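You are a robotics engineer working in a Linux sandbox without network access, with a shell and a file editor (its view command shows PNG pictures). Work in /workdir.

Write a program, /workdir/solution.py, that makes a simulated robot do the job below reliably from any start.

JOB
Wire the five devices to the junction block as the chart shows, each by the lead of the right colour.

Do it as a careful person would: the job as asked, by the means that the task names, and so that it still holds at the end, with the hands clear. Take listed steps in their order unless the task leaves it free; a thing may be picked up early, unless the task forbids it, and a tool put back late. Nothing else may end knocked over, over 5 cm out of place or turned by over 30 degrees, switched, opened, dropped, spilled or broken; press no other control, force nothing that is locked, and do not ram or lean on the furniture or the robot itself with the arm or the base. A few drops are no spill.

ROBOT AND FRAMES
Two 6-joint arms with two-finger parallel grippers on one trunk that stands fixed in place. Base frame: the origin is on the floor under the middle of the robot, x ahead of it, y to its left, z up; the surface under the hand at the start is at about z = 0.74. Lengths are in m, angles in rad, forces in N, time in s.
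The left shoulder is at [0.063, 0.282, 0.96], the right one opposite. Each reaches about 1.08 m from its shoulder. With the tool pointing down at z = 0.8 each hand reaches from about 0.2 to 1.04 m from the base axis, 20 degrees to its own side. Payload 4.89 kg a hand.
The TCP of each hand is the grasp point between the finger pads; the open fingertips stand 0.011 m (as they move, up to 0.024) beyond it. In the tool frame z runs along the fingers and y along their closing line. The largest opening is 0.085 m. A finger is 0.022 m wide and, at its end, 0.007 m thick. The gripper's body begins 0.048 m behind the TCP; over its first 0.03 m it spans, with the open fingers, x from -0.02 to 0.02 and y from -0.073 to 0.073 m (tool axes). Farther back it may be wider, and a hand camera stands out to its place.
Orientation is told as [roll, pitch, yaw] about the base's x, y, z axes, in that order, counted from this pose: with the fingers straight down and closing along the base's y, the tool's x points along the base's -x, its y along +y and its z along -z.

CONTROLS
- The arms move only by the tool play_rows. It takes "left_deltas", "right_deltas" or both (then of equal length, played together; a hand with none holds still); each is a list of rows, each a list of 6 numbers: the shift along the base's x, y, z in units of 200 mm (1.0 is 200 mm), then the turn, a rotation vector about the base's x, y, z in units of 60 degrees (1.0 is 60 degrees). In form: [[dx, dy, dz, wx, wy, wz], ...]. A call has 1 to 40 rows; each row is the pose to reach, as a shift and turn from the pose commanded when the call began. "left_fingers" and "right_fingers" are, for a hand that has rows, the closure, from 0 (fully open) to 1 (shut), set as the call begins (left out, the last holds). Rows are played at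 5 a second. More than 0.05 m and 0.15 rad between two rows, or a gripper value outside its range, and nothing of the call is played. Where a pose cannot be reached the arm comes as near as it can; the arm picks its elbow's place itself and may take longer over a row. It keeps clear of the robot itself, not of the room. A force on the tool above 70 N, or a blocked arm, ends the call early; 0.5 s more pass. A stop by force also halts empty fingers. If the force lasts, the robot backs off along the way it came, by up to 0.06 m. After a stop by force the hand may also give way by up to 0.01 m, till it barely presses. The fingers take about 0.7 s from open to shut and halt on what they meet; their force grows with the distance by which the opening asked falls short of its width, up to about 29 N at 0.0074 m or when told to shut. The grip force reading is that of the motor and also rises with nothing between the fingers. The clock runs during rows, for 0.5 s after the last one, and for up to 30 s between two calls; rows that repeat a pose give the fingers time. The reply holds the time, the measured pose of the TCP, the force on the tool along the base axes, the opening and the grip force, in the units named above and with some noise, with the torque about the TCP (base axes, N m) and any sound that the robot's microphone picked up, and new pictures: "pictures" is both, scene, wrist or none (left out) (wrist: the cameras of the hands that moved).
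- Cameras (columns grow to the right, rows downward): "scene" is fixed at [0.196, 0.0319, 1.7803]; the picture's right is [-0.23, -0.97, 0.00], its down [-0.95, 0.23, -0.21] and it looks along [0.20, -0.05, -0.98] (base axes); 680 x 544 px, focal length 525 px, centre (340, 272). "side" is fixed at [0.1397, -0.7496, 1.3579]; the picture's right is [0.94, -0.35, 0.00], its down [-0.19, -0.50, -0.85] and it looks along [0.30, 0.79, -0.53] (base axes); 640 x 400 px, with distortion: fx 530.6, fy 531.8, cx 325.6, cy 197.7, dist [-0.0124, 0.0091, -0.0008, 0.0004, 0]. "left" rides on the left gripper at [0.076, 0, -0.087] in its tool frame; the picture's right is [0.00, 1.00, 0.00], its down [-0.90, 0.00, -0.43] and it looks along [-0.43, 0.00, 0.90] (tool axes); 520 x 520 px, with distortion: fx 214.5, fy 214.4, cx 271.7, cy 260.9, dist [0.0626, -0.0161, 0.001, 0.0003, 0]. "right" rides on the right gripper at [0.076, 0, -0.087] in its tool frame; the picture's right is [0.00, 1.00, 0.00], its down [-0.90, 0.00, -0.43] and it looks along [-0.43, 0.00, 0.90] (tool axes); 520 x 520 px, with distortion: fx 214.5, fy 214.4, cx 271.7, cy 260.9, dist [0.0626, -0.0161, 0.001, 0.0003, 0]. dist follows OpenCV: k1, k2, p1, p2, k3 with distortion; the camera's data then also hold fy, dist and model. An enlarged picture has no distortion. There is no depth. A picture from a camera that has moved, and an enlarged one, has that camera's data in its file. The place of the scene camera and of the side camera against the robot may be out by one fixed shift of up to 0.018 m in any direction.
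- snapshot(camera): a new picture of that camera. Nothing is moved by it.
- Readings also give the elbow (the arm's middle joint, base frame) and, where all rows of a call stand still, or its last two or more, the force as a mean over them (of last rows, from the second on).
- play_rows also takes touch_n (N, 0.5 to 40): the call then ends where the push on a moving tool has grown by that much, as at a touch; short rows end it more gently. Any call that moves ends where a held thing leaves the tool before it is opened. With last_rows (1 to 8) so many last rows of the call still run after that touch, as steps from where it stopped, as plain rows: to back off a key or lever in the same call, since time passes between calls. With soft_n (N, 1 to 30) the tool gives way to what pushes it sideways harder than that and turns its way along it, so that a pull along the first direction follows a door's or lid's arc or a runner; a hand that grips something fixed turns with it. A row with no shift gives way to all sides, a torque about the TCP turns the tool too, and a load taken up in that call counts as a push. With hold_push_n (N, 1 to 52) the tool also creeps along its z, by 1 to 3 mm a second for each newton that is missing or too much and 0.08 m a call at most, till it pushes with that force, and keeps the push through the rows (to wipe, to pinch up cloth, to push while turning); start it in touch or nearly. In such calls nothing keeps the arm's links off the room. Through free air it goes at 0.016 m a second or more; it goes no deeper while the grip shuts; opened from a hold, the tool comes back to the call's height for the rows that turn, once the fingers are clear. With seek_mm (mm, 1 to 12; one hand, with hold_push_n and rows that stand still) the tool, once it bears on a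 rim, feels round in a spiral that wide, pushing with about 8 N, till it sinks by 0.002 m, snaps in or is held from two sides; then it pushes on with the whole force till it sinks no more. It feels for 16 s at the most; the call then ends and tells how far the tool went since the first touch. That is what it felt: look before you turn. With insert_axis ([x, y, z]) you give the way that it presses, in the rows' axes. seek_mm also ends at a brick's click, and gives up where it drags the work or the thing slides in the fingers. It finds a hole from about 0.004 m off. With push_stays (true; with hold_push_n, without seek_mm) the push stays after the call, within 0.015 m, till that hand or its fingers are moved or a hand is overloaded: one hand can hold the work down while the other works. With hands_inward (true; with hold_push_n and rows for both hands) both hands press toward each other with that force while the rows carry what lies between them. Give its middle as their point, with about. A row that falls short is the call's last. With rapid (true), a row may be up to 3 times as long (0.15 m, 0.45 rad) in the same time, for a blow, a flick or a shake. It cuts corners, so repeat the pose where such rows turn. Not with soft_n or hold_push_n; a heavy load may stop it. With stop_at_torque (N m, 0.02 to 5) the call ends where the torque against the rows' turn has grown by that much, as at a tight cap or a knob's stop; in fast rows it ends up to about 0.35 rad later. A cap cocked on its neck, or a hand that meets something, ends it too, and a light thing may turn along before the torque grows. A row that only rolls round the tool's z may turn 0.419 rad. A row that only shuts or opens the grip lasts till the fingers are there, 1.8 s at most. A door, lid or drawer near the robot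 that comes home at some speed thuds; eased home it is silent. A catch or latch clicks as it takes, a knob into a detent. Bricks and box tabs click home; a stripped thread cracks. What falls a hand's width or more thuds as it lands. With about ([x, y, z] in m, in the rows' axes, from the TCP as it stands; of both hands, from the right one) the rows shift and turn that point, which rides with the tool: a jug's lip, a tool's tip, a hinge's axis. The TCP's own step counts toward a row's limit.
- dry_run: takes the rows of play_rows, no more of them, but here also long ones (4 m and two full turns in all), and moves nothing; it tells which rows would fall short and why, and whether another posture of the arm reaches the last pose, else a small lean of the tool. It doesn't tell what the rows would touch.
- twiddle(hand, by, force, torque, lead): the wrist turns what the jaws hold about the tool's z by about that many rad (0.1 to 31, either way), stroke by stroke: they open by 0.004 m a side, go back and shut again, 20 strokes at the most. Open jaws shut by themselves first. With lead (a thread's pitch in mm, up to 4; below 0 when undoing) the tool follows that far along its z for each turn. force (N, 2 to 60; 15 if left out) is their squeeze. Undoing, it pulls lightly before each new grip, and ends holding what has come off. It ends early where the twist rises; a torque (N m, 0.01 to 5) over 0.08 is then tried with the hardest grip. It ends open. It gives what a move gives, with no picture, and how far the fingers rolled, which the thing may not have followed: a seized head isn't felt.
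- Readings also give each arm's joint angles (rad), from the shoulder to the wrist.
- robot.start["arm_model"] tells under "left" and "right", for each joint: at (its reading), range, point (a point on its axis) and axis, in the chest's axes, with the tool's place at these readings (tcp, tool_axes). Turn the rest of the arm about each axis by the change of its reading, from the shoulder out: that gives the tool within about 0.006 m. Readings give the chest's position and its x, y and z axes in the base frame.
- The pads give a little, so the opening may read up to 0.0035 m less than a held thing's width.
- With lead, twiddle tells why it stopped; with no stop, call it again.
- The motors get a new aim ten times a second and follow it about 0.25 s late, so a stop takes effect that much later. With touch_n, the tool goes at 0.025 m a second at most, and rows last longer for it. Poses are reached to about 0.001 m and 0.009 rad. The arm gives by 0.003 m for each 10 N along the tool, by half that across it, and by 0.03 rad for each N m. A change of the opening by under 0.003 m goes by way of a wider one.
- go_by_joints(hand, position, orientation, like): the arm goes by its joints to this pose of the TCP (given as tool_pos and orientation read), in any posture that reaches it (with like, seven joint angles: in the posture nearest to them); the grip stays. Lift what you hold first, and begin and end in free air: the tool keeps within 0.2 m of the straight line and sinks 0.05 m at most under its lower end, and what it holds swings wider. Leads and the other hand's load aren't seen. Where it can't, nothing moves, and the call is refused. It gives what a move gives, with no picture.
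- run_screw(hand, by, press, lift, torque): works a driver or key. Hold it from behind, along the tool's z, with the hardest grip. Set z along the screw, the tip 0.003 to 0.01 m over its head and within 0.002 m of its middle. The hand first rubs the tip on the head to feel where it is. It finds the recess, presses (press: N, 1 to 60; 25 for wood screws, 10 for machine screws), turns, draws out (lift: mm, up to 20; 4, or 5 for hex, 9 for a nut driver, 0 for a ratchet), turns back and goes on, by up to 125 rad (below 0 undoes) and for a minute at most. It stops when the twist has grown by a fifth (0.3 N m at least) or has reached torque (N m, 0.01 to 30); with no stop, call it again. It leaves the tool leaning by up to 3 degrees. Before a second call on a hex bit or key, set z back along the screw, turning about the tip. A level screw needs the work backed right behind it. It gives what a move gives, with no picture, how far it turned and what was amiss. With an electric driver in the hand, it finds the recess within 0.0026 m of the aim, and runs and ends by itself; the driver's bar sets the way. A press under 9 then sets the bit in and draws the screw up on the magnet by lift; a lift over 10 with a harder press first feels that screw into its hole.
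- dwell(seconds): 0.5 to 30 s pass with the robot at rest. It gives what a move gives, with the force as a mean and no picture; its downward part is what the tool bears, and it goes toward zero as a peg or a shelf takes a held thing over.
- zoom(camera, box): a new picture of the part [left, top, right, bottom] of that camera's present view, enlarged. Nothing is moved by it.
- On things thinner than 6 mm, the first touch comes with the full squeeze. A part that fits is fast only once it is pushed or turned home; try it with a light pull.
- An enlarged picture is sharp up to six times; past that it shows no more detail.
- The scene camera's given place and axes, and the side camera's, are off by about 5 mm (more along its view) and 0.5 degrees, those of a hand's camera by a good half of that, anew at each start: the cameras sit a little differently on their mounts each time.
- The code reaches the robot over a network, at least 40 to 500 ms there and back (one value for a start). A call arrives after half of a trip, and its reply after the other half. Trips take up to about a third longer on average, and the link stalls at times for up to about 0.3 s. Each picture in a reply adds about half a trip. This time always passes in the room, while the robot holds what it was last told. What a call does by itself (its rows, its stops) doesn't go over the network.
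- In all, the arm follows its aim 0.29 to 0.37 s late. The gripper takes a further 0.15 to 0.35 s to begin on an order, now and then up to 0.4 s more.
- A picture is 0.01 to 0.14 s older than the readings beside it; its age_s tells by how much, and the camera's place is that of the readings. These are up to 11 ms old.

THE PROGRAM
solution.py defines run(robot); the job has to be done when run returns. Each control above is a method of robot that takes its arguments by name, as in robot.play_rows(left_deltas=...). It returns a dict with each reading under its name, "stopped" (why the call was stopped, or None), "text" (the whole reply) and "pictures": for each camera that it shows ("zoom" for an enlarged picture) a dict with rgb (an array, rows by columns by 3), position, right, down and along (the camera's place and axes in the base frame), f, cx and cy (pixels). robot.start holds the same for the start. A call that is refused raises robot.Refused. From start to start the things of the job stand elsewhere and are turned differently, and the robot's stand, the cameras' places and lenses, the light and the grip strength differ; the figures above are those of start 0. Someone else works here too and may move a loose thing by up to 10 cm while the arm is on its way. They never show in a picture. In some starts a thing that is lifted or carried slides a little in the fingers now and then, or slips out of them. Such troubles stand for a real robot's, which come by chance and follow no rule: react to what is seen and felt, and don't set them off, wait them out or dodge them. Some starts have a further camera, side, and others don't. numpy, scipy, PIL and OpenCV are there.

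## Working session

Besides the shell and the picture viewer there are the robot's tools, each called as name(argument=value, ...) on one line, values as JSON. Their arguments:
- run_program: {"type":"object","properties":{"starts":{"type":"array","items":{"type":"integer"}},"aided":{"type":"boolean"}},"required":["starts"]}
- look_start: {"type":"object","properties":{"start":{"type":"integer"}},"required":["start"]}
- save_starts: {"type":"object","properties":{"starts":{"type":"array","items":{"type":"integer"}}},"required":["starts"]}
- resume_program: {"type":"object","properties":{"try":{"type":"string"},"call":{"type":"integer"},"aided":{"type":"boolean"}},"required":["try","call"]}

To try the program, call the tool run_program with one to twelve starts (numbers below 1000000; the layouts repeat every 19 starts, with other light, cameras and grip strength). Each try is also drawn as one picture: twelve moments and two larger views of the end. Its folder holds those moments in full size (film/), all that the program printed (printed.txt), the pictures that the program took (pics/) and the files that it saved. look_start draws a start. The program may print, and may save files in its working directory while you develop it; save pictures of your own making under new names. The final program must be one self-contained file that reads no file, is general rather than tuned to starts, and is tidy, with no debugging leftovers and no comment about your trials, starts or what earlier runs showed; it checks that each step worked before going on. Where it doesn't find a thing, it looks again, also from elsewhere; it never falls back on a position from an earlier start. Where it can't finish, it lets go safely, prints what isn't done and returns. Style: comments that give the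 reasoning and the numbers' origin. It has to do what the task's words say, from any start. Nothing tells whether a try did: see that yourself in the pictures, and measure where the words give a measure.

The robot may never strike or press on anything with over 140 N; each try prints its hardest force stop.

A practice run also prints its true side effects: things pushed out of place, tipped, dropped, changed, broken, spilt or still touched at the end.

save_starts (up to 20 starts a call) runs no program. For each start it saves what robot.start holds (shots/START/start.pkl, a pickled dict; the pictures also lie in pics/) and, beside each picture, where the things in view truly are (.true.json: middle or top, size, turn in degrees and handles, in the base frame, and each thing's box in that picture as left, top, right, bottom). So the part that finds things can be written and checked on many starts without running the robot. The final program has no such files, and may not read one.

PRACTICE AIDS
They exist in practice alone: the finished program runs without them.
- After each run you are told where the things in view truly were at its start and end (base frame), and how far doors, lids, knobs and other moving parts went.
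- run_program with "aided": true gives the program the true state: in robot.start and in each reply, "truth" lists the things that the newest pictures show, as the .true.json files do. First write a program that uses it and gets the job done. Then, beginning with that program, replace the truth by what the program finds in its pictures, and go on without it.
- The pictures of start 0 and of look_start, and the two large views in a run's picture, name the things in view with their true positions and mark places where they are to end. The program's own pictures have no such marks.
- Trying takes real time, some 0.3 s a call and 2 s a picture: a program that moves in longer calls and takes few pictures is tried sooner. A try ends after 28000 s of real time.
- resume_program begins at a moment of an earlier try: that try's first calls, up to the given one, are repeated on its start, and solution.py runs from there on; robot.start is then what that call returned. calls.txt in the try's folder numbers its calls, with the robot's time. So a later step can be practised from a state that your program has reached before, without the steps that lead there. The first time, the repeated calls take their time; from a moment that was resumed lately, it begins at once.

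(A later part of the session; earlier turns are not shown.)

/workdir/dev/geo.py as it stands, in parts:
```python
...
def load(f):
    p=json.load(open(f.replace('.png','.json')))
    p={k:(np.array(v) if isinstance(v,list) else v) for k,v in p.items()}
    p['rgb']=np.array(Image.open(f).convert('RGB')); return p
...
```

View /workdir/runs/020_start80/film.png

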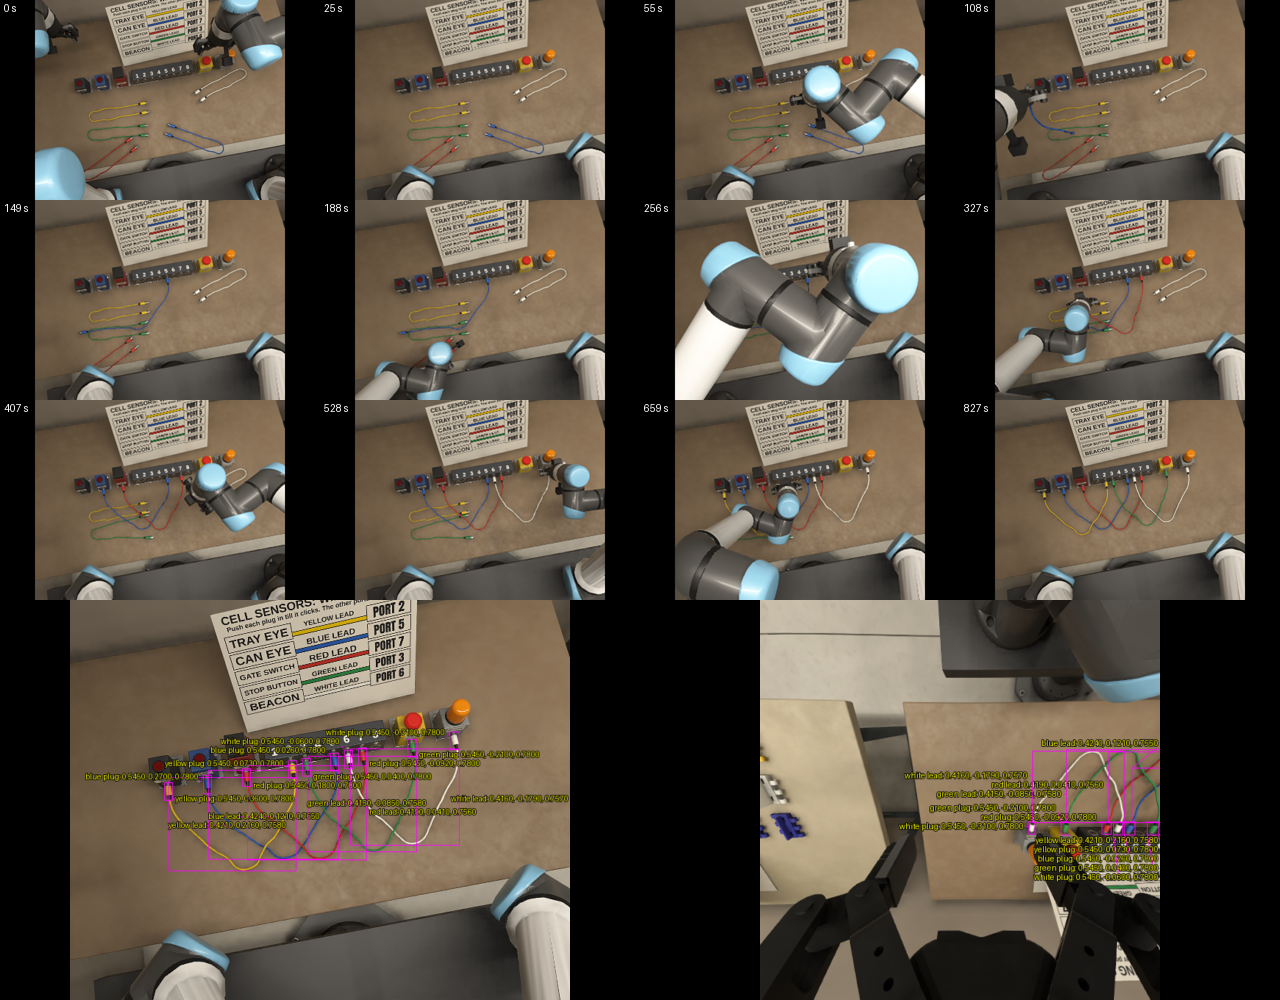

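```bash
cd /workdir/dev; python - <<'E'
import glob,pickle,numpy as np
first=True
for f in sorted(glob.glob('../runs/020_*/log.pkl')):
    L=pickle.load(open(f,'rb'))['log']
    hist={}
    for n,nm,kw,r in L:
        for t in r.get('truth') or []:
            if first and 'plug' in str(t.get('name')): print(t); first=False
            if 'plug' in str(t.get('name')):
                p=t.get('middle')
                if abs(p[2]-0.78)<0.002 and p[0]>0.53 and min(abs(p[0]-x) for x in (.545,.595,.645))<0.008:
                    hist.setdefault((t['name'][0],round(p[1],2)),[]).append((n,p[0]))
    out=[]
    for k,h in hist.items():
        x0=min((.545,.595,.645),key=lambda x:abs(x-h[-1][1]))
        d=[round(1000*(x0-x),1) for n,x in h]
        out.append(f"{k[0]}:{d[-1]}"+(f"[first {d[0]}, max {max(d)}]" if max(d)>0.45 else ""))
    print(f[8:19],' '.join(out))
E
```

```text
{'name': 'yellow plug', 'centre': [0.511, 0.107, 0.747], 'size': [0.014, 0.014, 0.05], 'yaw': 101.0, 'tilt': 91, 'foot_top_z': [0.74, 0.755]}Traceback (most recent call last):
  File "<stdin>", line 11, in <module>
TypeError: 'NoneType' object is not subscriptable
```

```bash
cd /workdir/dev; python - <<'E'
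import glob,pickle,numpy as np,itertools
for f in sorted(glob.glob('../runs/020_*/log.pkl')):
    L=pickle.load(open(f,'rb'))['log']
    hist={}
    for n,nm,kw,r in L:
        for t in r.get('truth') or []:
            if 'plug' in str(t.get('name')):
                p=t['centre']
                if abs(p[2]-0.78)<0.0025 and p[0]>0.53 and min(abs(p[0]-x) for x in (.545,.595,.645))<0.008:
                    y=next((k for k in hist if k[0]==t['name'][0] and abs(k[1]-p[1])<0.005),(t['name'][0],p[1]))
                    hist.setdefault(y,[]).append((n,p[0],t['tilt']))
    out=[]
    for k,h in hist.items():
        x0=min((.545,.595,.645),key=lambda x:abs(x-h[-1][1]))
        g=[(round(1000*(x0-x)),list(v)) for x,v in itertools.groupby(h,key=lambda e:e[1])]
        if any(d for d,v in g): out.append(f"{k}:"+','.join(f"{d}@{v[0][0]}" for d,v in g)+f" tilt{h[-1][2]}")
    print(f[8:19],' | '.join(out))
E
for r in 77 78 86 87; do echo == $r; grep -E "check|pushed" ../runs/020_start$r/notes.txt | sed -E 's/ +/ /g; s/([0-9]\.[0-9]{4})[0-9]+/\1/g' | tr '\n' ';' | cut -c1-1500; echo; done
```

```text
020_start76 
020_start77 ('b', -0.027):1@279 tilt88
020_start78 ('w', -0.06):1@97 tilt91
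020_start79 ('y', 0.073):1@46,0@346 tilt91 | ('g', -0.21):1@206 tilt89
020_start80 
020_start81 ('w', -0.06):1@59 tilt91 | ('g', 0.04):0@100,1@198,0@288 tilt91 | ('g', -0.21):0@119,1@198,0@304 tilt90
020_start82 
020_start83 
020_start84 
020_start85 
020_start86 ('w', -0.21):0@106,1@107 tilt92
020_start87 ('y', 0.073):0@47,1@61,0@277 tilt90 | ('w', -0.31):4@89,1@90 tilt93
== 77
 81 pushed 0.0136 [-1. 1. -0.5] [0.0014 0.0002 0.0002] {'snap'}; 100 pushed 0.0138 [-1.4 0.2 0.2] [ 0.0015 0.0004 -0.0002] {'snap'}; 135 pushed 0.0136 [-1. -0.6 -0.4] [-0.0001 0.0004 0.0002] {'snap'}; 154 pushed 0.0136 [-0.5 -0.2 0.2] [-0.0002 0.0006 0.0002] {'snap'}; 175 pushed 0.0138 [-2.3 0.6 0.3] [ 0.0021 0.0001 -0.0001] {'snap'}; 194 pushed 0.0136 [-0.1 0.8 -0.9] [0.0005 0.0003 0.0002] {'snap'}; 215 pushed 0.0139 [-1.3 0.2 -0.2] [ 0.0012 0. -0.0003] {'snap'}; 234 pushed 0.0138 [-1.4 -0.6 -1.8] [ 0.0019 0.0002 -0.0008] {'snap'}; 279 pushed 0.0137 [-1.2 -0.4 -0.3] [ 0.0027 0.0004 -0.0004] {'snap'}; 299 pushed 0.0138 [-1.1 0.3 -0.5] [ 0.0022 0.0001 -0.0001] {'snap'}; 305 check 0 -0.0006 -0.0009; 307 check 1 -0.0004 -0.0006; 309 check 4 -0.0001 -0.0003; 312 check 2 -0.0008 -0.0007; 314 check 5 -0.0003 -0.0007; 316 check 7 -0.0013 -0.0018; 318 check 8 0.0002 -0.0003; 320 check 9 -0.0005 -0.0007; 322 check 11 -0.0002 -3.2382e-05; 324 check 12 0.0002 0.0002;

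== 78
 43 pushed 0.0137 [-0.2 0.2 -1.4] [ 0.0008 -0.0001 -0.0004] {'snap'}; 75 pushed 0.014 [ 0.1 -0.4 -2.6] [ 0.0032 -0. -0.0014] {'snap'}; 97 pushed 0.0138 [-14.6 0.2 3. ] [ 0.0058 -0.0002 0.0006] {'snap'}; 117 pushed 0.0137 [-1.5 -1.8 -1. ] [ 0.0006 -0. -0. ] {'snap'}; 139 pushed 0.0138 [-1.5 1.7 -1.6] [-0. -0.0002 -0. ] {'snap'}; 158 pushed 0.0138 [-1. 0. -1.1] [ 0.0021 -0.0003 -0.0002] {'snap'}; 179 pushed 0.0138 [ 0. 0.4 -0.2] [ 0.0032 -0.0003 0.0007] {'snap'}; 198 pushed 0.0139 [-0.5 -0.9 -1.9] [ 0.0008 -0.0004 0.0001] {'snap'}; 235 pushed 0.014 [-0.9 0.4 -0.3] [ 0.0004 -0.0003 -0.0001] {'snap'}; 283 pushed 0.0136 [-0.1 0.5 -0.4] [ 0.0005 -0.0001 0.0003] {'snap'}; 289 check 2 -0.0005 -0.0004; 291 check 5 -0.0005 -0.0009; 293 check 8 0.0005 0.0007; 295 check 9 -0.0001 -0.0007; 297 check 11 -0.0005 -0.0007; 299 check 12 0.0003 0.0003; 302 check 0 -0.0006 -0.0007; 304 check 1 -0.0003 -0.0006; 306 check 4 -0.0002 0.0001; 308 check 7 9.8728e-05 0.0001;

== 86
 44 pushed 0.0136 [-1.2 0.6 -0.4] [0.0002 0.0001 0.0001] {'snap'}; 66 pushed 0.0134 [-1.7 -0.3 -3.7] [ 0.0013 -0.0001 -0.0004] {'snap'}; 86 pushed 0.0143 [ 0.1 -0.9 -1.6] [ 0.0021 0. -0. ] {'snap'}; 106 pushed 0.0138 [-0.8 0.3 0.6] [-0.0017 0.0004 -0.0011] {'snap'}; 129 pushed 0.0141 [-0.5 1.2 -1.2] [ 0.0017 -0.0001 -0.0009] {'snap'}; 148 pushed 0.0135 [-0.4 -0.6 -1.4] [ 0.0032 0.0005 -0.0003] {'snap'}; 169 pushed 0.0143 [-1.1 -0.5 -0.6] [ 0.0008 0.0001 -0.0001] {'snap'}; 189 pushed 0.0138 [-1.8 0.6 -1.4] [-0.0009 -0.0001 -0.0004] {'snap'}; 224 pushed 0.0139 [-0.8 0.1 0.1] [ 0.0023 0.0002 -0.0003] {'snap'}; 245 pushed 0.0141 [-1.5 -0.3 0.4] [ 0.0027 -0.0001 -0.0005] {'snap'}; 251 check 0 -0.0006 -0.0008; 253 check 1 -0.0008 -0.0020; 259 pushed 0.0136 [-1.3 0.1 0.3] [ 0.0012 -0.0002 0.0009] {'snap'}; 263 check 1 -0.0009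 -0.0010; 265 check 2 -0.0002 -0.0004; 267 check 4 -0.0002 -1.0525e-05; 269 check 5 -0.0002 -0.0003; 271 check 7 -0.0004 -0.0001; 273 check 9 -0.0004 -0.0002; 276 check 8 -0.0005 -0.0009; 278 check 11 0.0001 0.0002; 280 check 12 0.0011 0.0013;

== 87
 47 pushed 0.014 [-0.7 -0.3 -0.9] [-0. -0.0002 -0.0004] {'snap'}; 66 pushed 0.0141 [-0.9 -1.1 -0.1] [ 0.0008 -0.0004 -0.0005] {'snap'}; 89 pushed 0.0141 [ 0.8 0.3 -0.1] [-0.0032 -0.0001 -0.0007] set(); 90 pushed 0.0141 [-1.4 2.2 -0.9] [-0.0001 -0.0004 0.0001] {'snap'}; 109 pushed 0.0141 [0.8 0. 1.3] [ 0.0006 -0.0002 0.0009] {'snap'}; 131 pushed 0.0141 [-1.6 0.5 -1.4] [-0.0004 -0.0004 -0.0001] {'snap'}; 150 pushed 0.014 [-0.4 -0.5 -0.8] [ 0.0015 -0.0001 -0.0008] {'snap'}; 186 pushed 0.0141 [-0.4 1.1 -1. ] [ 0.0007 0.0001 -0.0007] {'snap'}; 205 pushed 0.0133 [-1.7 -0.5 0.1] [ 0.0004 -0.0006 -0.0001] {'snap'}; 240 pushed 0.0136 [ 0. 0.6 -1.6] [ 0.0007 -0.0002 -0.0001] {'snap'}; 259 pushed 0.0141 [-1.2 -0.4 -2. ] [-0.0003 -0.0004 0. ] {'snap'}; 265 check 0 -0.0001 -0.0001; 267 check 1 -0.0007 -0.0008; 269 check 2 -0.0004 -0.0002; 271 check 4 -0.0005 -0.0013; 277 pushed 0.0142 [-0.4 -1. -0.3] [ 0.0017 -0.0003 -0.0001] {'snap'}; 281 check 4 -0.0007 -0.0005; 283 check 7 -0.0008 -0.0007; 285 check 9 -0.0010 -0.0004; 288 check 5 -5.6106e-07 -9.0096e-05; 290 check 8 0.0001 -4.1645e-05; 292 check 11 3.0838e-05 -0.0002; 294 check 12 0.0016 0.0021;
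```

```bash
cd /workdir/dev; ls; cat build.sh; wc -l src/*.py; cat src/10_head.py src/20_row.py
```

```text
base.py
build.sh
debug.py
exp_reach.py
geo.py
hand.pkl
mkexp.py
mont.py
nn.sh
ov.py
rl.py
scenes.py
sheet.py
sol.py
src
src_v1
src_v2
src_v3
src_v4
src_v5
t_ba.py
t_ba2.py
t_chart.py
t_chart2.py
t_chart3.py
t_chart4.py
t_chart5.py
t_col.py
t_end.py
t_end2.py
t_first.py
t_half.py
t_half2.py
t_hand.py
t_hand2.py
t_hand3.py
t_hand4.py
t_hand5.py
t_lab.py
t_log.py
t_off.py
t_plan.py
t_reach.py
t_risk.py
t_row.py
t_shifts.py
t_short.py
t_side.py
t_stops.py
t_tab.py
t_tr.py
x.py
#!/bin/bash
# build.sh [debug]: joins the parts into solution.py
cd /workdir/dev; cat src/*.py > sol.py
if [ "$1" = debug ]; then cat sol.py debug.py > ../solution.py; elif [ "$1" = final ]; then cp sol.py ../solution.py; fi
   92 src/10_head.py
  183 src/20_row.py
  218 src/30_table.py
  113 src/32_chart.py
   71 src/35_close.py
  160 src/40_arm.py
  181 src/45_grips.py
  464 src/50_job.py
 1482 total
"""Wire five devices to a junction block, each by the lead that the chart names."""
import cv2
import numpy as np
from scipy import ndimage
from scipy.optimize import least_squares, minimize
from scipy.spatial.transform import Rotation

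HANDS = ("left", "right")
UP = np.array([0.0, 0.0, 1.0])
TABLE_Z = 0.74          # the task's figure; refined from the sockets' height

# A plug along its axis, from the middle of its coloured barrel (measured in enlarged pictures).
BOOT_END, BARREL_END, COLLAR_END, PIN_END = -0.021, 0.011, 0.019, 0.029
BARREL_R, CABLE_R, CABLE_LENGTH = 0.007, 0.00225, 0.5

# The sockets, measured the same way: a hole in a flat silver ring on an upright face.
SOCKET_HEIGHT = 0.04
HOLE_R, RING_INNER_R, RING_OUTER_R = 0.003, 0.0098, 0.0126
PORTS, PORT_PITCH = 8, 0.033


def unit(v):
    return np.asarray(v, float) / np.linalg.norm(v)


def heading(yaw):
    return np.array([np.cos(yaw), np.sin(yaw), 0.0])


def wrap(angle):
    return (angle + np.pi) % (2 * np.pi) - np.pi


def grid(origin, across, down, width, height, res):
    """Points of a plane, one for each pixel of a picture of it."""
    u, v = np.meshgrid(np.arange(width) * res, np.arange(height) * res)
    return origin + u[..., None] * np.asarray(across) + v[..., None] * np.asarray(down)


def peaks(response, spacing, least):
    """Rows and columns of the local maxima above a level, the highest first."""
    top = (response == ndimage.maximum_filter(response, spacing)) & (response > least)
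    found = np.argwhere(top)
    return found[np.argsort(-response[top])]


# ------------------------------------------------------------------ pictures

class Picture:
    """An enlarged picture (so without distortion) and its camera.

    mount holds the camera's errors: shift and turn in its own axes, and share of the focal length.
    """

    def __init__(self, data, mount=np.zeros(7)):
        self.data = data
        self.rgb = np.asarray(data["rgb"], np.float32)
        self.centre = np.array([data["cx"], data["cy"]])
        self.place(mount)

    def place(self, mount):
        axes = np.array([self.data[key] for key in ("right", "down", "along")], float).T
        self.position = np.asarray(self.data["position"]) + axes @ mount[:3]
        self.axes = axes @ Rotation.from_rotvec(mount[3:6]).as_matrix()
        self.f = self.data["f"] * (1 + mount[6])

    def project(self, points):
        seen = (np.asarray(points) - self.position) @ self.axes
        depth = np.maximum(seen[..., 2:], 1e-3)
        return self.f * seen[..., :2] / depth + self.centre

    def holds(self, points, margin=0):
        pixels = self.project(points)
        size = np.array(self.rgb.shape[1::-1]) - 1
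        return ((pixels >= margin) & (pixels <= size - margin)).all(-1)

    def sample(self, points, image=None):
        """The picture's values at an array (rows, columns, 3) of points."""
        pixels = self.project(points).astype(np.float32)
        return cv2.remap(self.rgb if image is None else image, pixels[..., 0], pixels[..., 1],
                         cv2.INTER_LINEAR, borderMode=cv2.BORDER_REPLICATE)

    def onto_level(self, points, z):
        """Where these points appear on the level z."""
        rays = np.asarray(points) - self.position
        return self.position + rays * (z - self.position[2]) / rays[..., 2:]


def gradient(image, sigma):
    smooth = cv2.GaussianBlur(image, (0, 0), sigma)
    return cv2.Sobel(smooth, -1, 1, 0, scale=1 / 8), cv2.Sobel(smooth, -1, 0, 1, scale=1 / 8)


# ------------------------------------------------------------------ the row of sockets

def ring_kernels(res):
    """Weights on the circles of a socket's edges, with the doubled angle of their normals."""
    n = int(np.ceil(0.015 / res))
    v, u = np.mgrid[-n:n + 1, -n:n + 1] * res
    radius, angle = np.hypot(u, v), np.arctan2(v, u)
    blur = max(0.0004, 0.7 * res)
    weight = sum(np.exp(-0.5 * ((radius - r) / blur) ** 2) * share
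                 for r, share in ((HOLE_R, 2.0), (RING_INNER_R, 1.0), (RING_OUTER_R, 1.0)))
    weight /= weight.sum()
    return [(weight * f(2 * angle)).astype(np.float32) for f in (np.cos, np.sin)]


def ring_response(face, res):
    """How well the edges round each pixel of a face's picture run along a socket's circles.

    Only an edge's direction counts, not which side is brighter: the silver ring is lighter than
    the block but darker than the yellow housing. The result is about 1 for a perfect ring.
    """
    gx, gy = gradient(np.log(face + 12), max(0.7, 0.0003 / res))
    along, across = (gx * gx - gy * gy).sum(-1), (2 * gx * gy).sum(-1)
    strength = np.hypot(along, across) + (40 * res) ** 2      # grain stays under 4 % a mm
    cos_kernel, sin_kernel = ring_kernels(res)
    return (cv2.filter2D(along / strength, -1, cos_kernel)
            + cv2.filter2D(across / strength, -1, sin_kernel))


def face_picture(picture, centre, left, half_width, half_height, res):
    """The upright plane through centre, seen from the front; and the point of each pixel."""
    n, m = int(half_width / res), int(half_height / res)
    points = grid(centre + res * (n * left + m * UP), -left, -UP, 2 * n + 1, 2 * m + 1, res)
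    return picture.sample(points), points


def measure_ring(picture, guess, left, reach):
    """The middle of the socket within reach of guess, on guess's plane; None if there is none."""
    res = 0.0002
    face, points = face_picture(picture, guess, left, 0.015 + reach, 0.015 + reach, res)
    if not picture.holds(guess + 0.014 * np.array([left, -left, UP, -UP])).all():
        return None
    edge = int(0.015 / res)
    response = ring_response(face, res)[edge:-edge, edge:-edge]
    v, u = np.unravel_index(response.argmax(), response.shape)
    if response[v, u] < 0.35 or min(u, v) == 0 or max(u, v) == len(response) - 1:
        return None
    top = np.clip(response - 0.85 * response[v, u], 0, None)
    return np.tensordot(top / top.sum(), points[edge:-edge, edge:-edge], 2)


def find_ports(pictures):
    """The block's eight ports, from left to right, in pictures taken from one place; or None.

    Upright planes are swept over the table at the sockets' height. Eight rings at even steps are
    the block, and their known pitch then gives their distance from the camera.
    """
    res, left = 0.001, np.array([0.0, 1.0, 0.0])
    depths = np.arange(0.42, 0.85, 0.003)
    response = np.zeros((len(depths), 1001), np.float32)
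    places = np.zeros(response.shape + (3,))
    for row, x in enumerate(depths):
        for picture in pictures:
            centre = np.array([x, 0.0, TABLE_Z + SOCKET_HEIGHT])
            face, points = face_picture(picture, centre, left, 0.5005, 0.0165, res)
            places[row] = points[16]
            rings = ring_response(face, res)[16] * picture.holds(points[16], 12)
            response[row] = np.maximum(response[row], rings)
    found = peaks(response, (5, 9), 0.2)[:40]
    spots, scores = places[tuple(found.T)], response[tuple(found.T)]
    best, ports = 0.0, None
    for first in spots:
        for last in spots:
            pitch = np.linalg.norm(last - first) / (PORTS - 1)
            if first[1] < last[1] or abs(pitch / PORT_PITCH - 1) > 0.15:
                continue
            row = np.linspace(first, last, PORTS)
            off = np.linalg.norm(row[:, None] - spots, axis=2)
            score = scores[off.argmin(1)].sum()
            if (off.min(1) < 0.004).all() and score > best:
                eye = pictures[0].position
                best, ports = score, eye + (row - eye) * PORT_PITCH / pitch
    return ports


def find_device_sockets(pictures, ports):
    """The five best rings in line with the ports and beside the block, from left to right."""
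    res, left = 0.0005, unit(ports[0] - ports[-1])
    best = 0
    for picture in pictures:
        face, points = face_picture(picture, ports.mean(0), left, 0.55, 0.022, res)
        middle = len(face) // 2
        points = points[middle]
        rings = ring_response(face, res)[middle - 8:middle + 9].max(0)
        best = np.maximum(best, rings * picture.holds(points, 12))
    best[np.abs((points - ports.mean(0)) @ left) < (PORTS + 1) / 2 * PORT_PITCH] = 0
    found = peaks(best, int(0.08 / res), 0.25)[:5, 0]
    return points[np.sort(found)]


def fit_sockets(pictures, guesses):
    """Each hand camera's mounting error, the sockets' places, and how well that fits the pictures.

    pictures tells for each the hand that took it. Seen from several sides, a socket fixes both its
    own place and the camera's, which is off by some 3 mm, 0.3 degrees and 1 % in scale.
    """
    left = unit((guesses[0] - guesses[-1]) * [1, 1, 0])
    rings = [(picture, k, measure_ring(picture, guess, left, 0.012))
             for picture in pictures for k, guess in enumerate(guesses)]
    sightings = [(picture, k, picture.project(ring)) for picture, k, ring in rings if ring is not None]
    spread = np.tile([0.003] * 3 + [0.005] * 3 + [0.01], 2)

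    def split(values):
        return dict(zip(HANDS, values[:14].reshape(2, 7))), values[14:].reshape(-1, 3)

    def misses(values):
        mounts, sockets = split(values)
        for picture, hand in pictures.items():
            picture.place(mounts[hand])
        return np.array([(picture.project(sockets[k]) - pixel) / picture.f
                         * np.linalg.norm(sockets[k] - picture.position)
                         for picture, k, pixel in sightings])

    def residuals(values):
        sockets = split(values)[1]
        off = sockets - sockets.mean(0)
        along = unit((off[0] - off[-1]) * [1, 1, 0])
        off_line = off - np.outer(off @ along, along)
        return np.concatenate([misses(values).ravel() / 0.00015, values[:14] / spread,
                               off_line.ravel() / 0.0003, (sockets - guesses).ravel() / 0.05])

    fit = least_squares(residuals, np.concatenate([np.zeros(14), np.ravel(guesses)]),
                        loss="soft_l1", x_scale=0.001)
    return *split(fit.x), np.median(np.linalg.norm(misses(fit.x), axis=1))


class Row:
    """The sockets from left to right, and the room that the block and the devices take."""

    def __init__(self, sockets, first_port):
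        self.sockets = sockets
        self.ports = list(range(first_port, first_port + PORTS))
        self.devices = [k for k in range(len(sockets)) if k not in self.ports]
        self.centre = sockets[self.ports].mean(0)
        self.left = unit((sockets[0] - sockets[-1]) * [1, 1, 0])
        self.inward = np.cross(self.left, UP)
        self.yaw = np.arctan2(self.inward[1], self.inward[0])
        self.table = self.centre[2] - SOCKET_HEIGHT
        self.edge = -np.inf                             # the depth of the table's near edge, once seen
        self.filled = {}                                # socket's number: colour of its plug

    def local(self, points):
        """Depth behind the sockets' face, distance to the left of the block's middle, height."""
        axes = np.array([self.inward, self.left, UP]).T
        return (np.asarray(points) - self.centre + SOCKET_HEIGHT * UP) @ axes

    def point(self, depth, left, height):
        return self.centre + depth * self.inward + left * self.left + (height - SOCKET_HEIGHT) * UP

    def holding(self, colour):
        return [k for k, own in self.filled.items() if own == colour]

    def seat(self, k):
        """Where the middle of a plug's barrel is when it is home in socket k."""
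        return self.sockets[k] - COLLAR_END * self.inward

    def clearance(self, points, but=None):
        """The least distance of the points from the row, the chart and the plugs that are in.

        Sizes are from pictures; every device counts as wide and as tall as the beacon.
        """
        along = self.local(self.sockets)[:, 1]
        boxes = [((0, -0.137, 0), (0.08, 0.137, 0.073)),
                 ((0.08, -0.6, 0), (0.5, 0.6, 0.165)), ((0.14, -0.6, 0), (0.5, 0.6, 0.27))]
        boxes += [((0, along[k] - 0.034, 0), (0.08, along[k] + 0.034, 0.165)) for k in self.devices]
        boxes += [((-0.055, along[k] - 0.007, 0.03), (0, along[k] + 0.007, 0.047))
                  for k in self.filled if k != but]
        low, high = np.array(boxes, float).transpose(1, 0, 2)
        points = self.local(points).reshape(-1, 1, 3)
        points = points[points[:, 0, 0] > -0.1]
        outside = np.maximum(np.maximum(low - points, points - high), 0)
        return np.linalg.norm(outside, axis=2).min(initial=0.045)
```

```bash
cd /workdir/dev; cat src/50_job.py
```

```text
# ------------------------------------------------------------------ the job

class Stuck(Exception):
    """The job can't go on."""


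class Job:
    def __init__(self, robot):
        self.sounds = set()
        self.arms = [Arm(robot, hand, self.sounds) for hand in HANDS]
        self.arm = self.arms[1]
        self.row = None
        self.faces = {}                         # pictures of the row's front: the hand that took each
        self.wiring = {}                        # colour: the numbers of its two sockets
        self.seats = {}                         # socket's number: the arm that saw its plug home, and where
        self.proud = set()                      # sockets whose plugs stood out at the last look
        self.failures = dict.fromkeys(TINTS, 0)     # rounds since a plug of that colour went in
        self.lead = None                        # the colour that is being wired
        self.chance = np.random.default_rng(0)

    # ---- moving about

    def park(self):
        rest = Pose((0.33, 0.5 * self.arm.side, 1.12))
        if np.linalg.norm(self.arm.pose.position - rest.position) > 0.02:
            self.go(rest, OPEN, rest=0)

    def use(self, arm):
        """Only one arm at a time is over the table."""
        if arm is not self.arm:
            self.park()
        self.arm = arm

    def way_to(self, target, opening):
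        """The lowest way to a pose on which the hand keeps clear of the row."""
        start, outline = self.arm.pose, hand_outline(opening)
        least = 0.8 * min(0.03, *(self.row.clearance(pose.points(outline)) for pose in (start, target)))
        for z in self.row.table + np.array([0.0, 0.12, 0.16, 0.21, 0.33]):
            way = [start.raised_to(z), target.raised_to(z), target]
            if all(self.row.clearance(pose.points(outline)) > least for pose in steps([start] + way, 0.02, 0.15)):
                break
        return way

    def go(self, target, opening=None, rest=2):
        """Move the empty hand to a pose. The fingers move meanwhile, where there is room for that."""
        arm, row = self.arm, self.row
        if not row:
            return arm.move([target], opening, rest=rest)
        widest = max(arm.width, opening or 0)
        if opening and row.clearance(arm.pose.points(hand_outline(widest))) < 0.005:
            arm.move([arm.pose.raised_to(row.table + 0.2)], rest=0)
        if opening and row.clearance(target.points(hand_outline(widest))) < 0.025:
            arm.grip(opening)
            widest = opening
        return arm.move(self.way_to(target, widest), opening, rest=rest)

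    def carry(self, way, widths):
        """Take what is held along a way; False if its lead has caught on something or it is lost.

        A latch lets go at 9 N, so the hand stops at 4. A jolt that is over at once doesn't count.
        """
        arm = self.arm
        poses = steps([arm.pose] + way, 0.02, 0.13)
        for _ in range(4):
            if arm.move(poses, touch_n=4):
                return arm.holds(widths)
            note("   jolt", arm.pose.values[:4], arm.force, arm.width)
            if np.linalg.norm(arm.force) > 3 or not arm.holds(widths):
                break
            poses = poses[np.argmin([np.linalg.norm(pose.values - arm.pose.values) for pose in poses]):]
        return False

    def choose_arm(self, way):
        """Use an arm that reaches all these poses; False if neither does.

        A wrist turns 2 rad toward its own side at the most; else the nearer arm is the better.
        """
        yaw = way[0].yaw
        side = -yaw if abs(yaw) > 1.75 else np.mean([pose.position[1] for pose in way]) + 0.1 * self.arm.side
        for arm in sorted(self.arms, key=lambda arm: -side * arm.side):
            self.use(arm)
            if arm.reaches(way):
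                return True
        return False

    # ---- looking

    def find_block(self):
        for arm, x, y in zip(self.arms * 2, (0.42, 0.42, 0.48, 0.36), (0, 0, 0.1, -0.1)):
            self.use(arm)
            self.go(Pose((x, y, 1.0), 0, 0.75), OPEN)
            ports = find_ports([arm.zoom(left, 50, 280) for left in (0, 240)])
            if ports is not None:
                return ports
        raise Stuck("the junction block is not to be seen")

    def survey(self):
        """Find the sockets, and with their help the errors of the two hand cameras."""
        ports = self.find_block()
        centre, left = ports.mean(0), unit((ports[0] - ports[-1]) * [1, 1, 0])
        yaw = np.arctan2(-left[0], left[1])
        for outer, turn in ((0.29, 0.52), (0.35, 0.3), (0.22, 0.65)):
            for arm in self.arms:
                self.use(arm)
                for along, way, lean in ((0.04, 1, 0.45), (0.0, -1, 0.85), (outer, 1, 0.85), (outer, -1, 0.45)):
                    target = centre + arm.side * along * left
                    self.go(viewpoint(target, 0.26, 0.3 + lean, yaw + arm.side * way * turn, lean))
                    self.faces[arm.look(target, 270)] = arm.hand
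            ports = fit_sockets(self.faces, ports)[1]
            devices = find_device_sockets(self.faces, ports)
            first = int(((devices - centre) @ left > 0).sum())
            mounts, sockets, miss = fit_sockets(self.faces, np.insert(devices, first, ports, 0))
            note("row", *sockets[[0, 4, -1]], round(miss, 5))
            if len(devices) == len(TINTS) and miss < 0.0005:    # a good fit misses by 0.2 mm
                for arm in self.arms:
                    arm.mount = mounts[arm.hand]
                self.row = Row(sockets, first)
                return
        raise Stuck("the five devices' sockets are not to be made out")

    def read_chart(self):
        """Look at the chart over the block, from other places too till each row is read beyond doubt."""
        row = self.row
        for arm, along in zip(self.arms[::-1] * 3, (0, 0, -0.06, 0.06, -0.12, 0.12)):
            self.use(arm)
            self.go(placed(CAMERA, row.point(-0.14, along, 0.36), row.yaw - 2 * along, 0.85), OPEN)
            wide = arm.zoom(50, 20, 420)
            for picture in (arm.look(chart_middle(wide, 0.36), 300), wide):
                tables = chart_likenesses(picture, row, self.faces)
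                note("chart", tables and [(table.argmax(1), np.diff(np.sort(table))[:, -1].min().round(2)) for table in tables])
                # The right match leads the next by 0.2 or more, and no two rows name the same thing.
                if tables and all(np.diff(np.sort(table))[:, -1].min() > 0.12
                                  and len(set(table.argmax(1))) == len(table) for table in tables):
                    for lead, device, port in zip(*(table.argmax(1) for table in tables)):
                        self.wiring[list(TINTS)[lead]] = sorted((row.devices[device], row.ports[port]))
                    return
        raise Stuck("the chart is not to be read")

    def overview(self, along=0.0):
        if along:
            self.use(self.arms[along < 0])
        self.go(Pose(self.row.point(-0.17, along, 0.34), self.row.yaw, 0.1), OPEN)
        middle = self.row.point(-0.2, along, 0)
        return TableView([self.arm.zoom(left, 15, 280) for left in (0, 240)], self.row,
                         middle - [0.24, 0.55, 0], middle + [0.24, 0.55, 0], 0.001)

    def close_view(self, point, yaw):
        """A look from straight above, where the height of a thing does not shift its place."""
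        most = 0.6 if point[0] < 0.36 else np.pi        # near the robot the hand must be beyond its camera
        self.go(viewpoint(point, 0.29, 0.0, np.clip(yaw, -most, most), 0.0), OPEN)
        return TableView([self.arm.look(point, 130)], self.row, point - 0.09, point + 0.09, 0.0005)

    def inspect(self, k):
        """How far the plug in socket k stands out; None if the socket is empty."""
        seat = self.row.seat(k)
        for turn in (0, 0.3, -0.3):             # a cable may be in the way
            self.go(viewpoint(seat, 0.26, 0.6, self.row.yaw + turn, 0.25))
            out = seated_plug(self.arm.look(seat, 87), seat, self.row.yaw)
            if out is not None:
                return out
        return None

    # ---- handling

    def take(self, pose, opening, widths, squeeze=0.0):
        """Lower the fingers to this pose and shut them; True if they hold something that wide."""
        arm = self.arm
        pose = Pose(pose.position, arm.pose.yaw + wrap(pose.yaw - arm.pose.yaw), pose.lean)
        if not (self.go(pose.shifted(0.05 * UP), opening, rest=1) and arm.move([pose.shifted(0.022 * UP)])):
            return False
        arm.move([pose], step=0.002, rest=2, touch_n=4)
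        high = arm.pose.position[2] - pose.position[2]
        if high < 0.005:                    # a cable under a fingertip keeps it 3 mm up
            arm.grip(squeeze)
        note("   take high", round(high, 4), "width", arm.width)
        if high < 0.005 and arm.holds(widths):
            return True
        self.let_go(opening)
        return False

    def let_go(self, opening=0.022):
        self.arm.relax()
        self.arm.grip(opening)
        self.arm.move([self.arm.pose.shifted(-0.06 * self.arm.pose.axes[:, 2])], step=0.02, rest=0)

    def socket_for(self, plug, view):
        """The left end of a U goes to the left socket, so that the cable gets no twist."""
        free = [k for k in self.wiring[plug.colour] if k not in self.row.filled]
        yaws = view.trace(plug)[1]
        curl = yaws[0] - yaws[-1]
        if abs(curl) < 1:                   # the bend is out of sight
            curl = sum(plug.local(other.centre)[1] for other in view.plugs_of(plug.colour))
        return free[-1] if curl > 0 else free[0]

    def before(self, k, held=HELD):
        """The pose in which a held plug is looked at before it goes into socket k."""
        return placed(held, self.row.seat(k) - 0.06 * self.row.inward + 0.03 * UP, self.row.yaw, LEAN)

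    def plan(self, start, k, layings):
        """The first of these layings that an arm reaches between start and socket k; or None."""
        ready = placed(HELD, self.row.seat(k), self.row.yaw, LEAN)
        return next((laying for laying in layings if self.choose_arm(
            [start.shifted(0.15 * UP), start] + sum(laying, []) + [self.before(k), ready])), None)

    def connect(self, plug, view):
        """Take a plug and put it in. False if it lies so that it can't be taken."""
        row, colour = self.row, plug.colour
        # A cable next to the plug is mostly just pushed aside; that is risked once shifts have failed.
        crowding = min(0.35 + 0.2 * (self.failures[colour] - 1), 0.85)
        k, grip = self.socket_for(plug, view), plug_grip(view, plug, crowding + 0.15)
        if not grip:
            return False
        spread = max(np.linalg.norm(other.centre - plug.centre) for other in view.plugs_of(colour))
        if row.holding(colour) or (spread > 0.15 and np.linalg.norm(plug.centre - row.seat(k)) < 0.17):
            laying = self.plan(grip.pose, k, [()])      # the lead is laid out already
        else:
            laying = self.plan(grip.pose, k, laying_ways(view, colour, grip.pose, k, sum(self.wiring[colour]) - k))
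        if laying is None:
            note("   out of reach")
            return False
        close = self.close_view(plug.centre, plug.yaw)
        near = [other for other in close.plugs_of(colour)
                if np.linalg.norm(other.centre - plug.centre) < 0.012 and other.axis @ plug.axis > 0.8]
        if not near:                        # someone has moved it, or it is not to be made out there
            note("   gone")
            return self.failures[colour] % 2 == 1
        grip = plug_grip(close, near[0], crowding)
        if not grip:
            return False
        if not self.take(grip.pose, grip.opening, ON_PLUG):
            return self.failures[colour] % 2 == 1
        if self.deliver(colour, k, self.arm.pose.local(near[0].centre) * [1, 0, 1], laying, view):
            self.failures[colour] = 0
        return True

    def lay_anew(self, colour, view):
        """If a lead's second plug is not to be had, the first is drawn and the lead laid out again."""
        row, (k,) = self.row, self.row.holding(colour)
        home = placed(HELD, row.seat(k), row.yaw, LEAN)
        drawn = home.shifted(-0.025 * row.inward)
        laying = self.plan(home, k, laying_ways(view, colour, drawn, k, sum(self.wiring[colour]) - k))
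        note("   anew", k, bool(laying))
        if laying and self.take(home, 0.022, ON_PLUG):
            if self.arm.move([drawn], step=0.002, touch_n=18):
                del row.filled[k]
                self.sounds.discard("pop")
                self.deliver(colour, k, HELD, laying, view)
            else:
                self.let_go()

    def deliver(self, colour, k, held, laying, view):
        """Bring the held plug to socket k and put it in. If that fails, it is laid down."""
        arm, before = self.arm, self.before(k, held)
        if laying:
            there = self.carry(laying[0], ON_PLUG) and arm.move(laying[1] + [before], step=0.015, rest=2)
        else:
            there = (self.carry([arm.pose.shifted(0.06 * UP)], ON_PLUG)
                     and self.carry(self.way_to(before, arm.width), ON_PLUG))
        if not (there and arm.holds(ON_PLUG) and self.insert(k, held)):
            self.lay_down(colour, view)
            return False
        self.let_go()
        self.row.filled[k] = colour
        self.seats[k] = arm, self.inspect(k)
        if self.seats[k][1] is None:
            del self.row.filled[k]
        return k in self.row.filled

    def insert(self, k, held):
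        """See how the plug sits in the fingers, and push it into socket k till it clicks."""
        arm, row = self.arm, self.row
        expected = arm.pose.points(held)
        centre, pitch, score = held_plug(arm.look(expected, 90), expected, arm.pose.yaw)
        note("   to", k, "held", 1000 * (centre - expected), round(pitch, 3), round(score, 2))
        if score < 0.45 or not -0.45 < pitch < 0.3:
            return False
        # The picture is good to 1 mm and 0.02 rad, like the grasp: only a clear difference counts.
        if abs(pitch) < 0.05 and np.linalg.norm(centre - expected) < 0.003:
            centre, pitch = expected, 0.0
        pin = centre + COLLAR_END * (np.cos(pitch) * heading(arm.pose.yaw) + np.sin(pitch) * UP)
        # The hand leans so as to level the plug. A socket forgives 0.1 rad, should room be short.
        homes = (placed(arm.pose.local(pin) * [1, 0, 1], row.sockets[k], row.yaw, LEAN - pitch + left)
                 for left in (0.0, 0.05, 0.1))
        home = next((home for home in homes if row.clearance(home.points(hand_outline(arm.width))) > 0.001), None)
        if not home:
            note("   no room")
            return False
        note("   lean", round(home.lean, 2))
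        ready = home.shifted(-0.018 * row.inward)
        arm.move([ready], step=0.02, rest=2)
        self.sounds.discard("snap")
        self.push(home, 15)
        if "snap" not in self.sounds and (home.position - arm.pose.position) @ row.inward < 0.006:
            self.push(home, 20)
        if "snap" not in self.sounds and arm.holds(ON_PLUG):    # the pin is on the rim: feel for the hole
            arm.stay(5, hold_push_n=17, seek_mm=4, insert_axis=row.inward.tolist())
            note("   sought", arm.width, arm.force, arm.pose.position - home.position, self.sounds)
            arm.relax()
        if "snap" not in self.sounds:
            arm.move([arm.pose.shifted(-0.025 * row.inward)], step=0.003)
            return False
        return True

    def push(self, home, force):
        """The latch takes at 12 N at the most, and at about 25 N the plug slides in the pads."""
        if self.arm.holds(ON_PLUG):
            self.arm.move([home.shifted(0.01 * self.row.inward)], step=0.001, rest=2, touch_n=force)
        note("   pushed", self.arm.width, self.arm.force, self.arm.pose.position - home.position, self.sounds)

    def lay_down(self, colour, view):
        """Put a plug that is badly held or has caught on a clear spot nearby, to be taken anew."""
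        arm = self.arm
        if arm.width > ON_CABLE[0]:
            spots, costs = view.spots(view.clutter(colour))
            spot = spots[np.argmin(costs + 3 * np.linalg.norm((spots - arm.pose.position)[:, :2], axis=1))]
            pose = placed(HELD, spot + 0.008 * UP, arm.pose.yaw, LEAN)
            note("   lay down", spot)
            self.carry(self.way_to(pose.shifted(0.04 * UP), arm.width) + [pose], (ON_CABLE[0], ON_PLUG[1]))
            self.let_go()

    def shift(self, ends):
        """Pinch the cable of one of these ends, and lay that end on a clear spot; False if none will do."""
        # What has not helped is not done over and over: chance plays a growing part in the choice.
        noise = 0.06 * (self.failures[self.lead] - 1)
        shifts = sorted((shift for end in ends for shift in end.shifts()),
                        key=lambda shift: shift.cost + noise * self.chance.random())
        for _ in range(15):
            if not shifts:
                break
            best = shifts[0]
            if self.choose_arm([best.grip.pose.shifted(0.15 * UP), best.grip.pose] + best.way):
                self.carry_out(best)
                return True
            shifts = [shift for shift in shifts
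                      if shift.turn != best.turn or np.linalg.norm(shift.point - best.point) > 0.04]
        note("   no pinch")
        return False

    def carry_out(self, shift):
        arm, point = self.arm, shift.point
        note("   shift", shift.info, round(shift.cost, 2), shift.grip.pose.values[:4], "->", shift.way[-1].values[:4], "top", round(shift.way[2].position[2], 3))
        for _ in range(2):                  # a cable that arches up is not where it seemed from aside
            view = self.close_view(point, shift.grip.pose.yaw)
            found = view.on_cable(shift.colour, point, shift.yaw)
            if not found:
                note("   no cable there")
                return
            point, off = found[0], np.linalg.norm(found[0] - point)
            if off < 0.012:
                break
        course = point + np.outer([-0.02, 0.02], heading(found[1]))
        grip = cable_grip(view, view.clutter(shift.colour, None, course), point, shift.yaw, shift.turn,
                          shift.grip.pose.lean)
        note("   close", round(grip.room, 3), round(grip.crowding, 2), point - shift.point)
        if grip.room > 0.002 and self.take(grip.pose, grip.opening, ON_CABLE, 0.001):
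            low, high = (pose.shifted(grip.pose.position - shift.grip.pose.position) for pose in shift.way[:2])
            if not self.carry([low, high] + shift.way[2:], ON_CABLE):
                arm.move([arm.pose.shifted(min(low.position[2] - arm.pose.position[2], 0) * UP)], touch_n=4)
            self.let_go(0.018)

    # ---- the work, step by step

    def check_row(self):
        """Look at every plug that was put in, and press home those that have been drawn out a bit."""
        row = self.row
        self.sounds.discard("pop")
        for k in sorted(row.filled, key=lambda k: (self.seats[k][0] is not self.arm, k)):
            arm, seat = self.seats[k]
            self.use(arm)
            home = placed(HELD, row.seat(k), row.yaw, LEAN)
            self.proud.add(k)
            for presses_left in (3, 2, 1, 0):
                out = self.inspect(k)
                note("   check", k, out, seat)
                if out is None:
                    del row.filled[k]
                if out is None or out - seat < 0.0007:      # two looks at a plug differ by 0.5 mm at most
                    self.proud.discard(k)
                    break
                if presses_left and self.take(home.shifted(-out * row.inward), 0.022, ON_PLUG):
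                    self.push(home, 17)
                    self.let_go()
                    seat = min(out, seat + 0.001)           # if the press doesn't move it, it was home

    def unwired(self):
        return [colour for colour in self.wiring if len(self.row.holding(colour)) < 2]

    def urgency(self, colour, view):
        """Leads are wired from the row outward, since each one comes to lie on those farther out.

        One that is begun is finished first, unless another may slide off the table or it won't go.
        """
        row, plugs = self.row, view.plugs_of(colour)
        urgency = max((row.local(plug.centre)[0] for plug in plugs), default=row.edge + 0.03)
        if row.holding(colour):
            urgency += 1
        elif plugs:
            outermost = min(row.local(FreeEnd(view, plug).course())[:, 0].min() for plug in plugs)
            note("     outermost", colour, round(outermost - row.edge, 3))
            if outermost < row.edge + 0.015:
                urgency = 2 - outermost
        return urgency + 0.5 * (colour == self.lead) - 3 * (self.failures[colour] // 9)

    def work_on(self, colour, view):
        """One step with this lead: put a plug in, or else lay it so that it can be taken."""
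        row = self.row
        if not view.plugs_of(colour):
            sides = (self.overview(along) for along in (0.3 * self.arm.side, -0.3 * self.arm.side))
            view = next((side for side in sides if side.plugs_of(colour)), view)
        plugs = sorted(view.plugs_of(colour),
                       key=lambda plug: np.linalg.norm(plug.centre - row.seat(self.socket_for(plug, view))))
        if row.holding(colour) and self.failures[colour] % 5 == 0:
            plugs = []                      # four rounds have not helped
        if not (any(self.connect(plug, view) for plug in plugs)
                or self.shift([FreeEnd(view, plug) for plug in plugs])) and row.holding(colour):
            self.lay_anew(colour, view)

    def wire(self):
        """Ten rounds would do if every plug lay free; the rest are for shifting leads and for slips."""
        self.row.edge = self.overview().near_edge()
        note("edge", self.row.edge)
        for _ in range(50):
            view = self.overview()
            self.lead = max(self.unwired(), key=lambda colour: self.urgency(colour, view))
            self.failures[self.lead] += 1
            note("ROUND", _, self.lead, self.failures[self.lead], "clock", self.arm.robot.clock)
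            self.work_on(self.lead, view)
            if "pop" in self.sounds or not self.unwired():
                self.check_row()
            if not self.unwired():
                return
        self.check_row()

    def withdraw(self):
        """Set down whatever is still in the hand, and take the arm away."""
        arm = self.arm
        if self.row and arm.holds((ON_CABLE[0], ON_PLUG[1])):
            depth, along, _ = self.row.local(arm.pose.position)
            arm.relax()
            arm.move([Pose(self.row.point(min(depth, -0.08), along, 0.03), arm.pose.yaw, arm.pose.lean)],
                     step=0.005, touch_n=4)
            self.let_go()
        self.park()

    def undone(self):
        if not self.wiring:
            return ["no lead is wired"]
        return ([f"the {colour} lead has {len(self.row.holding(colour))} of its 2 plugs in" for colour in self.unwired()]
                + [f"a {self.row.filled[k]} plug may not be quite home" for k in self.proud if k in self.row.filled])


def run(robot):
    job = Job(robot)
    try:
        job.survey()
        job.read_chart()
        job.wire()
    except (Stuck, robot.Refused) as trouble:
        print("Stopped:", trouble)
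    finally:
        job.withdraw()
    print("Not done: " + "; ".join(job.undone()) if job.undone() else "All five devices are wired as the chart shows.")
```

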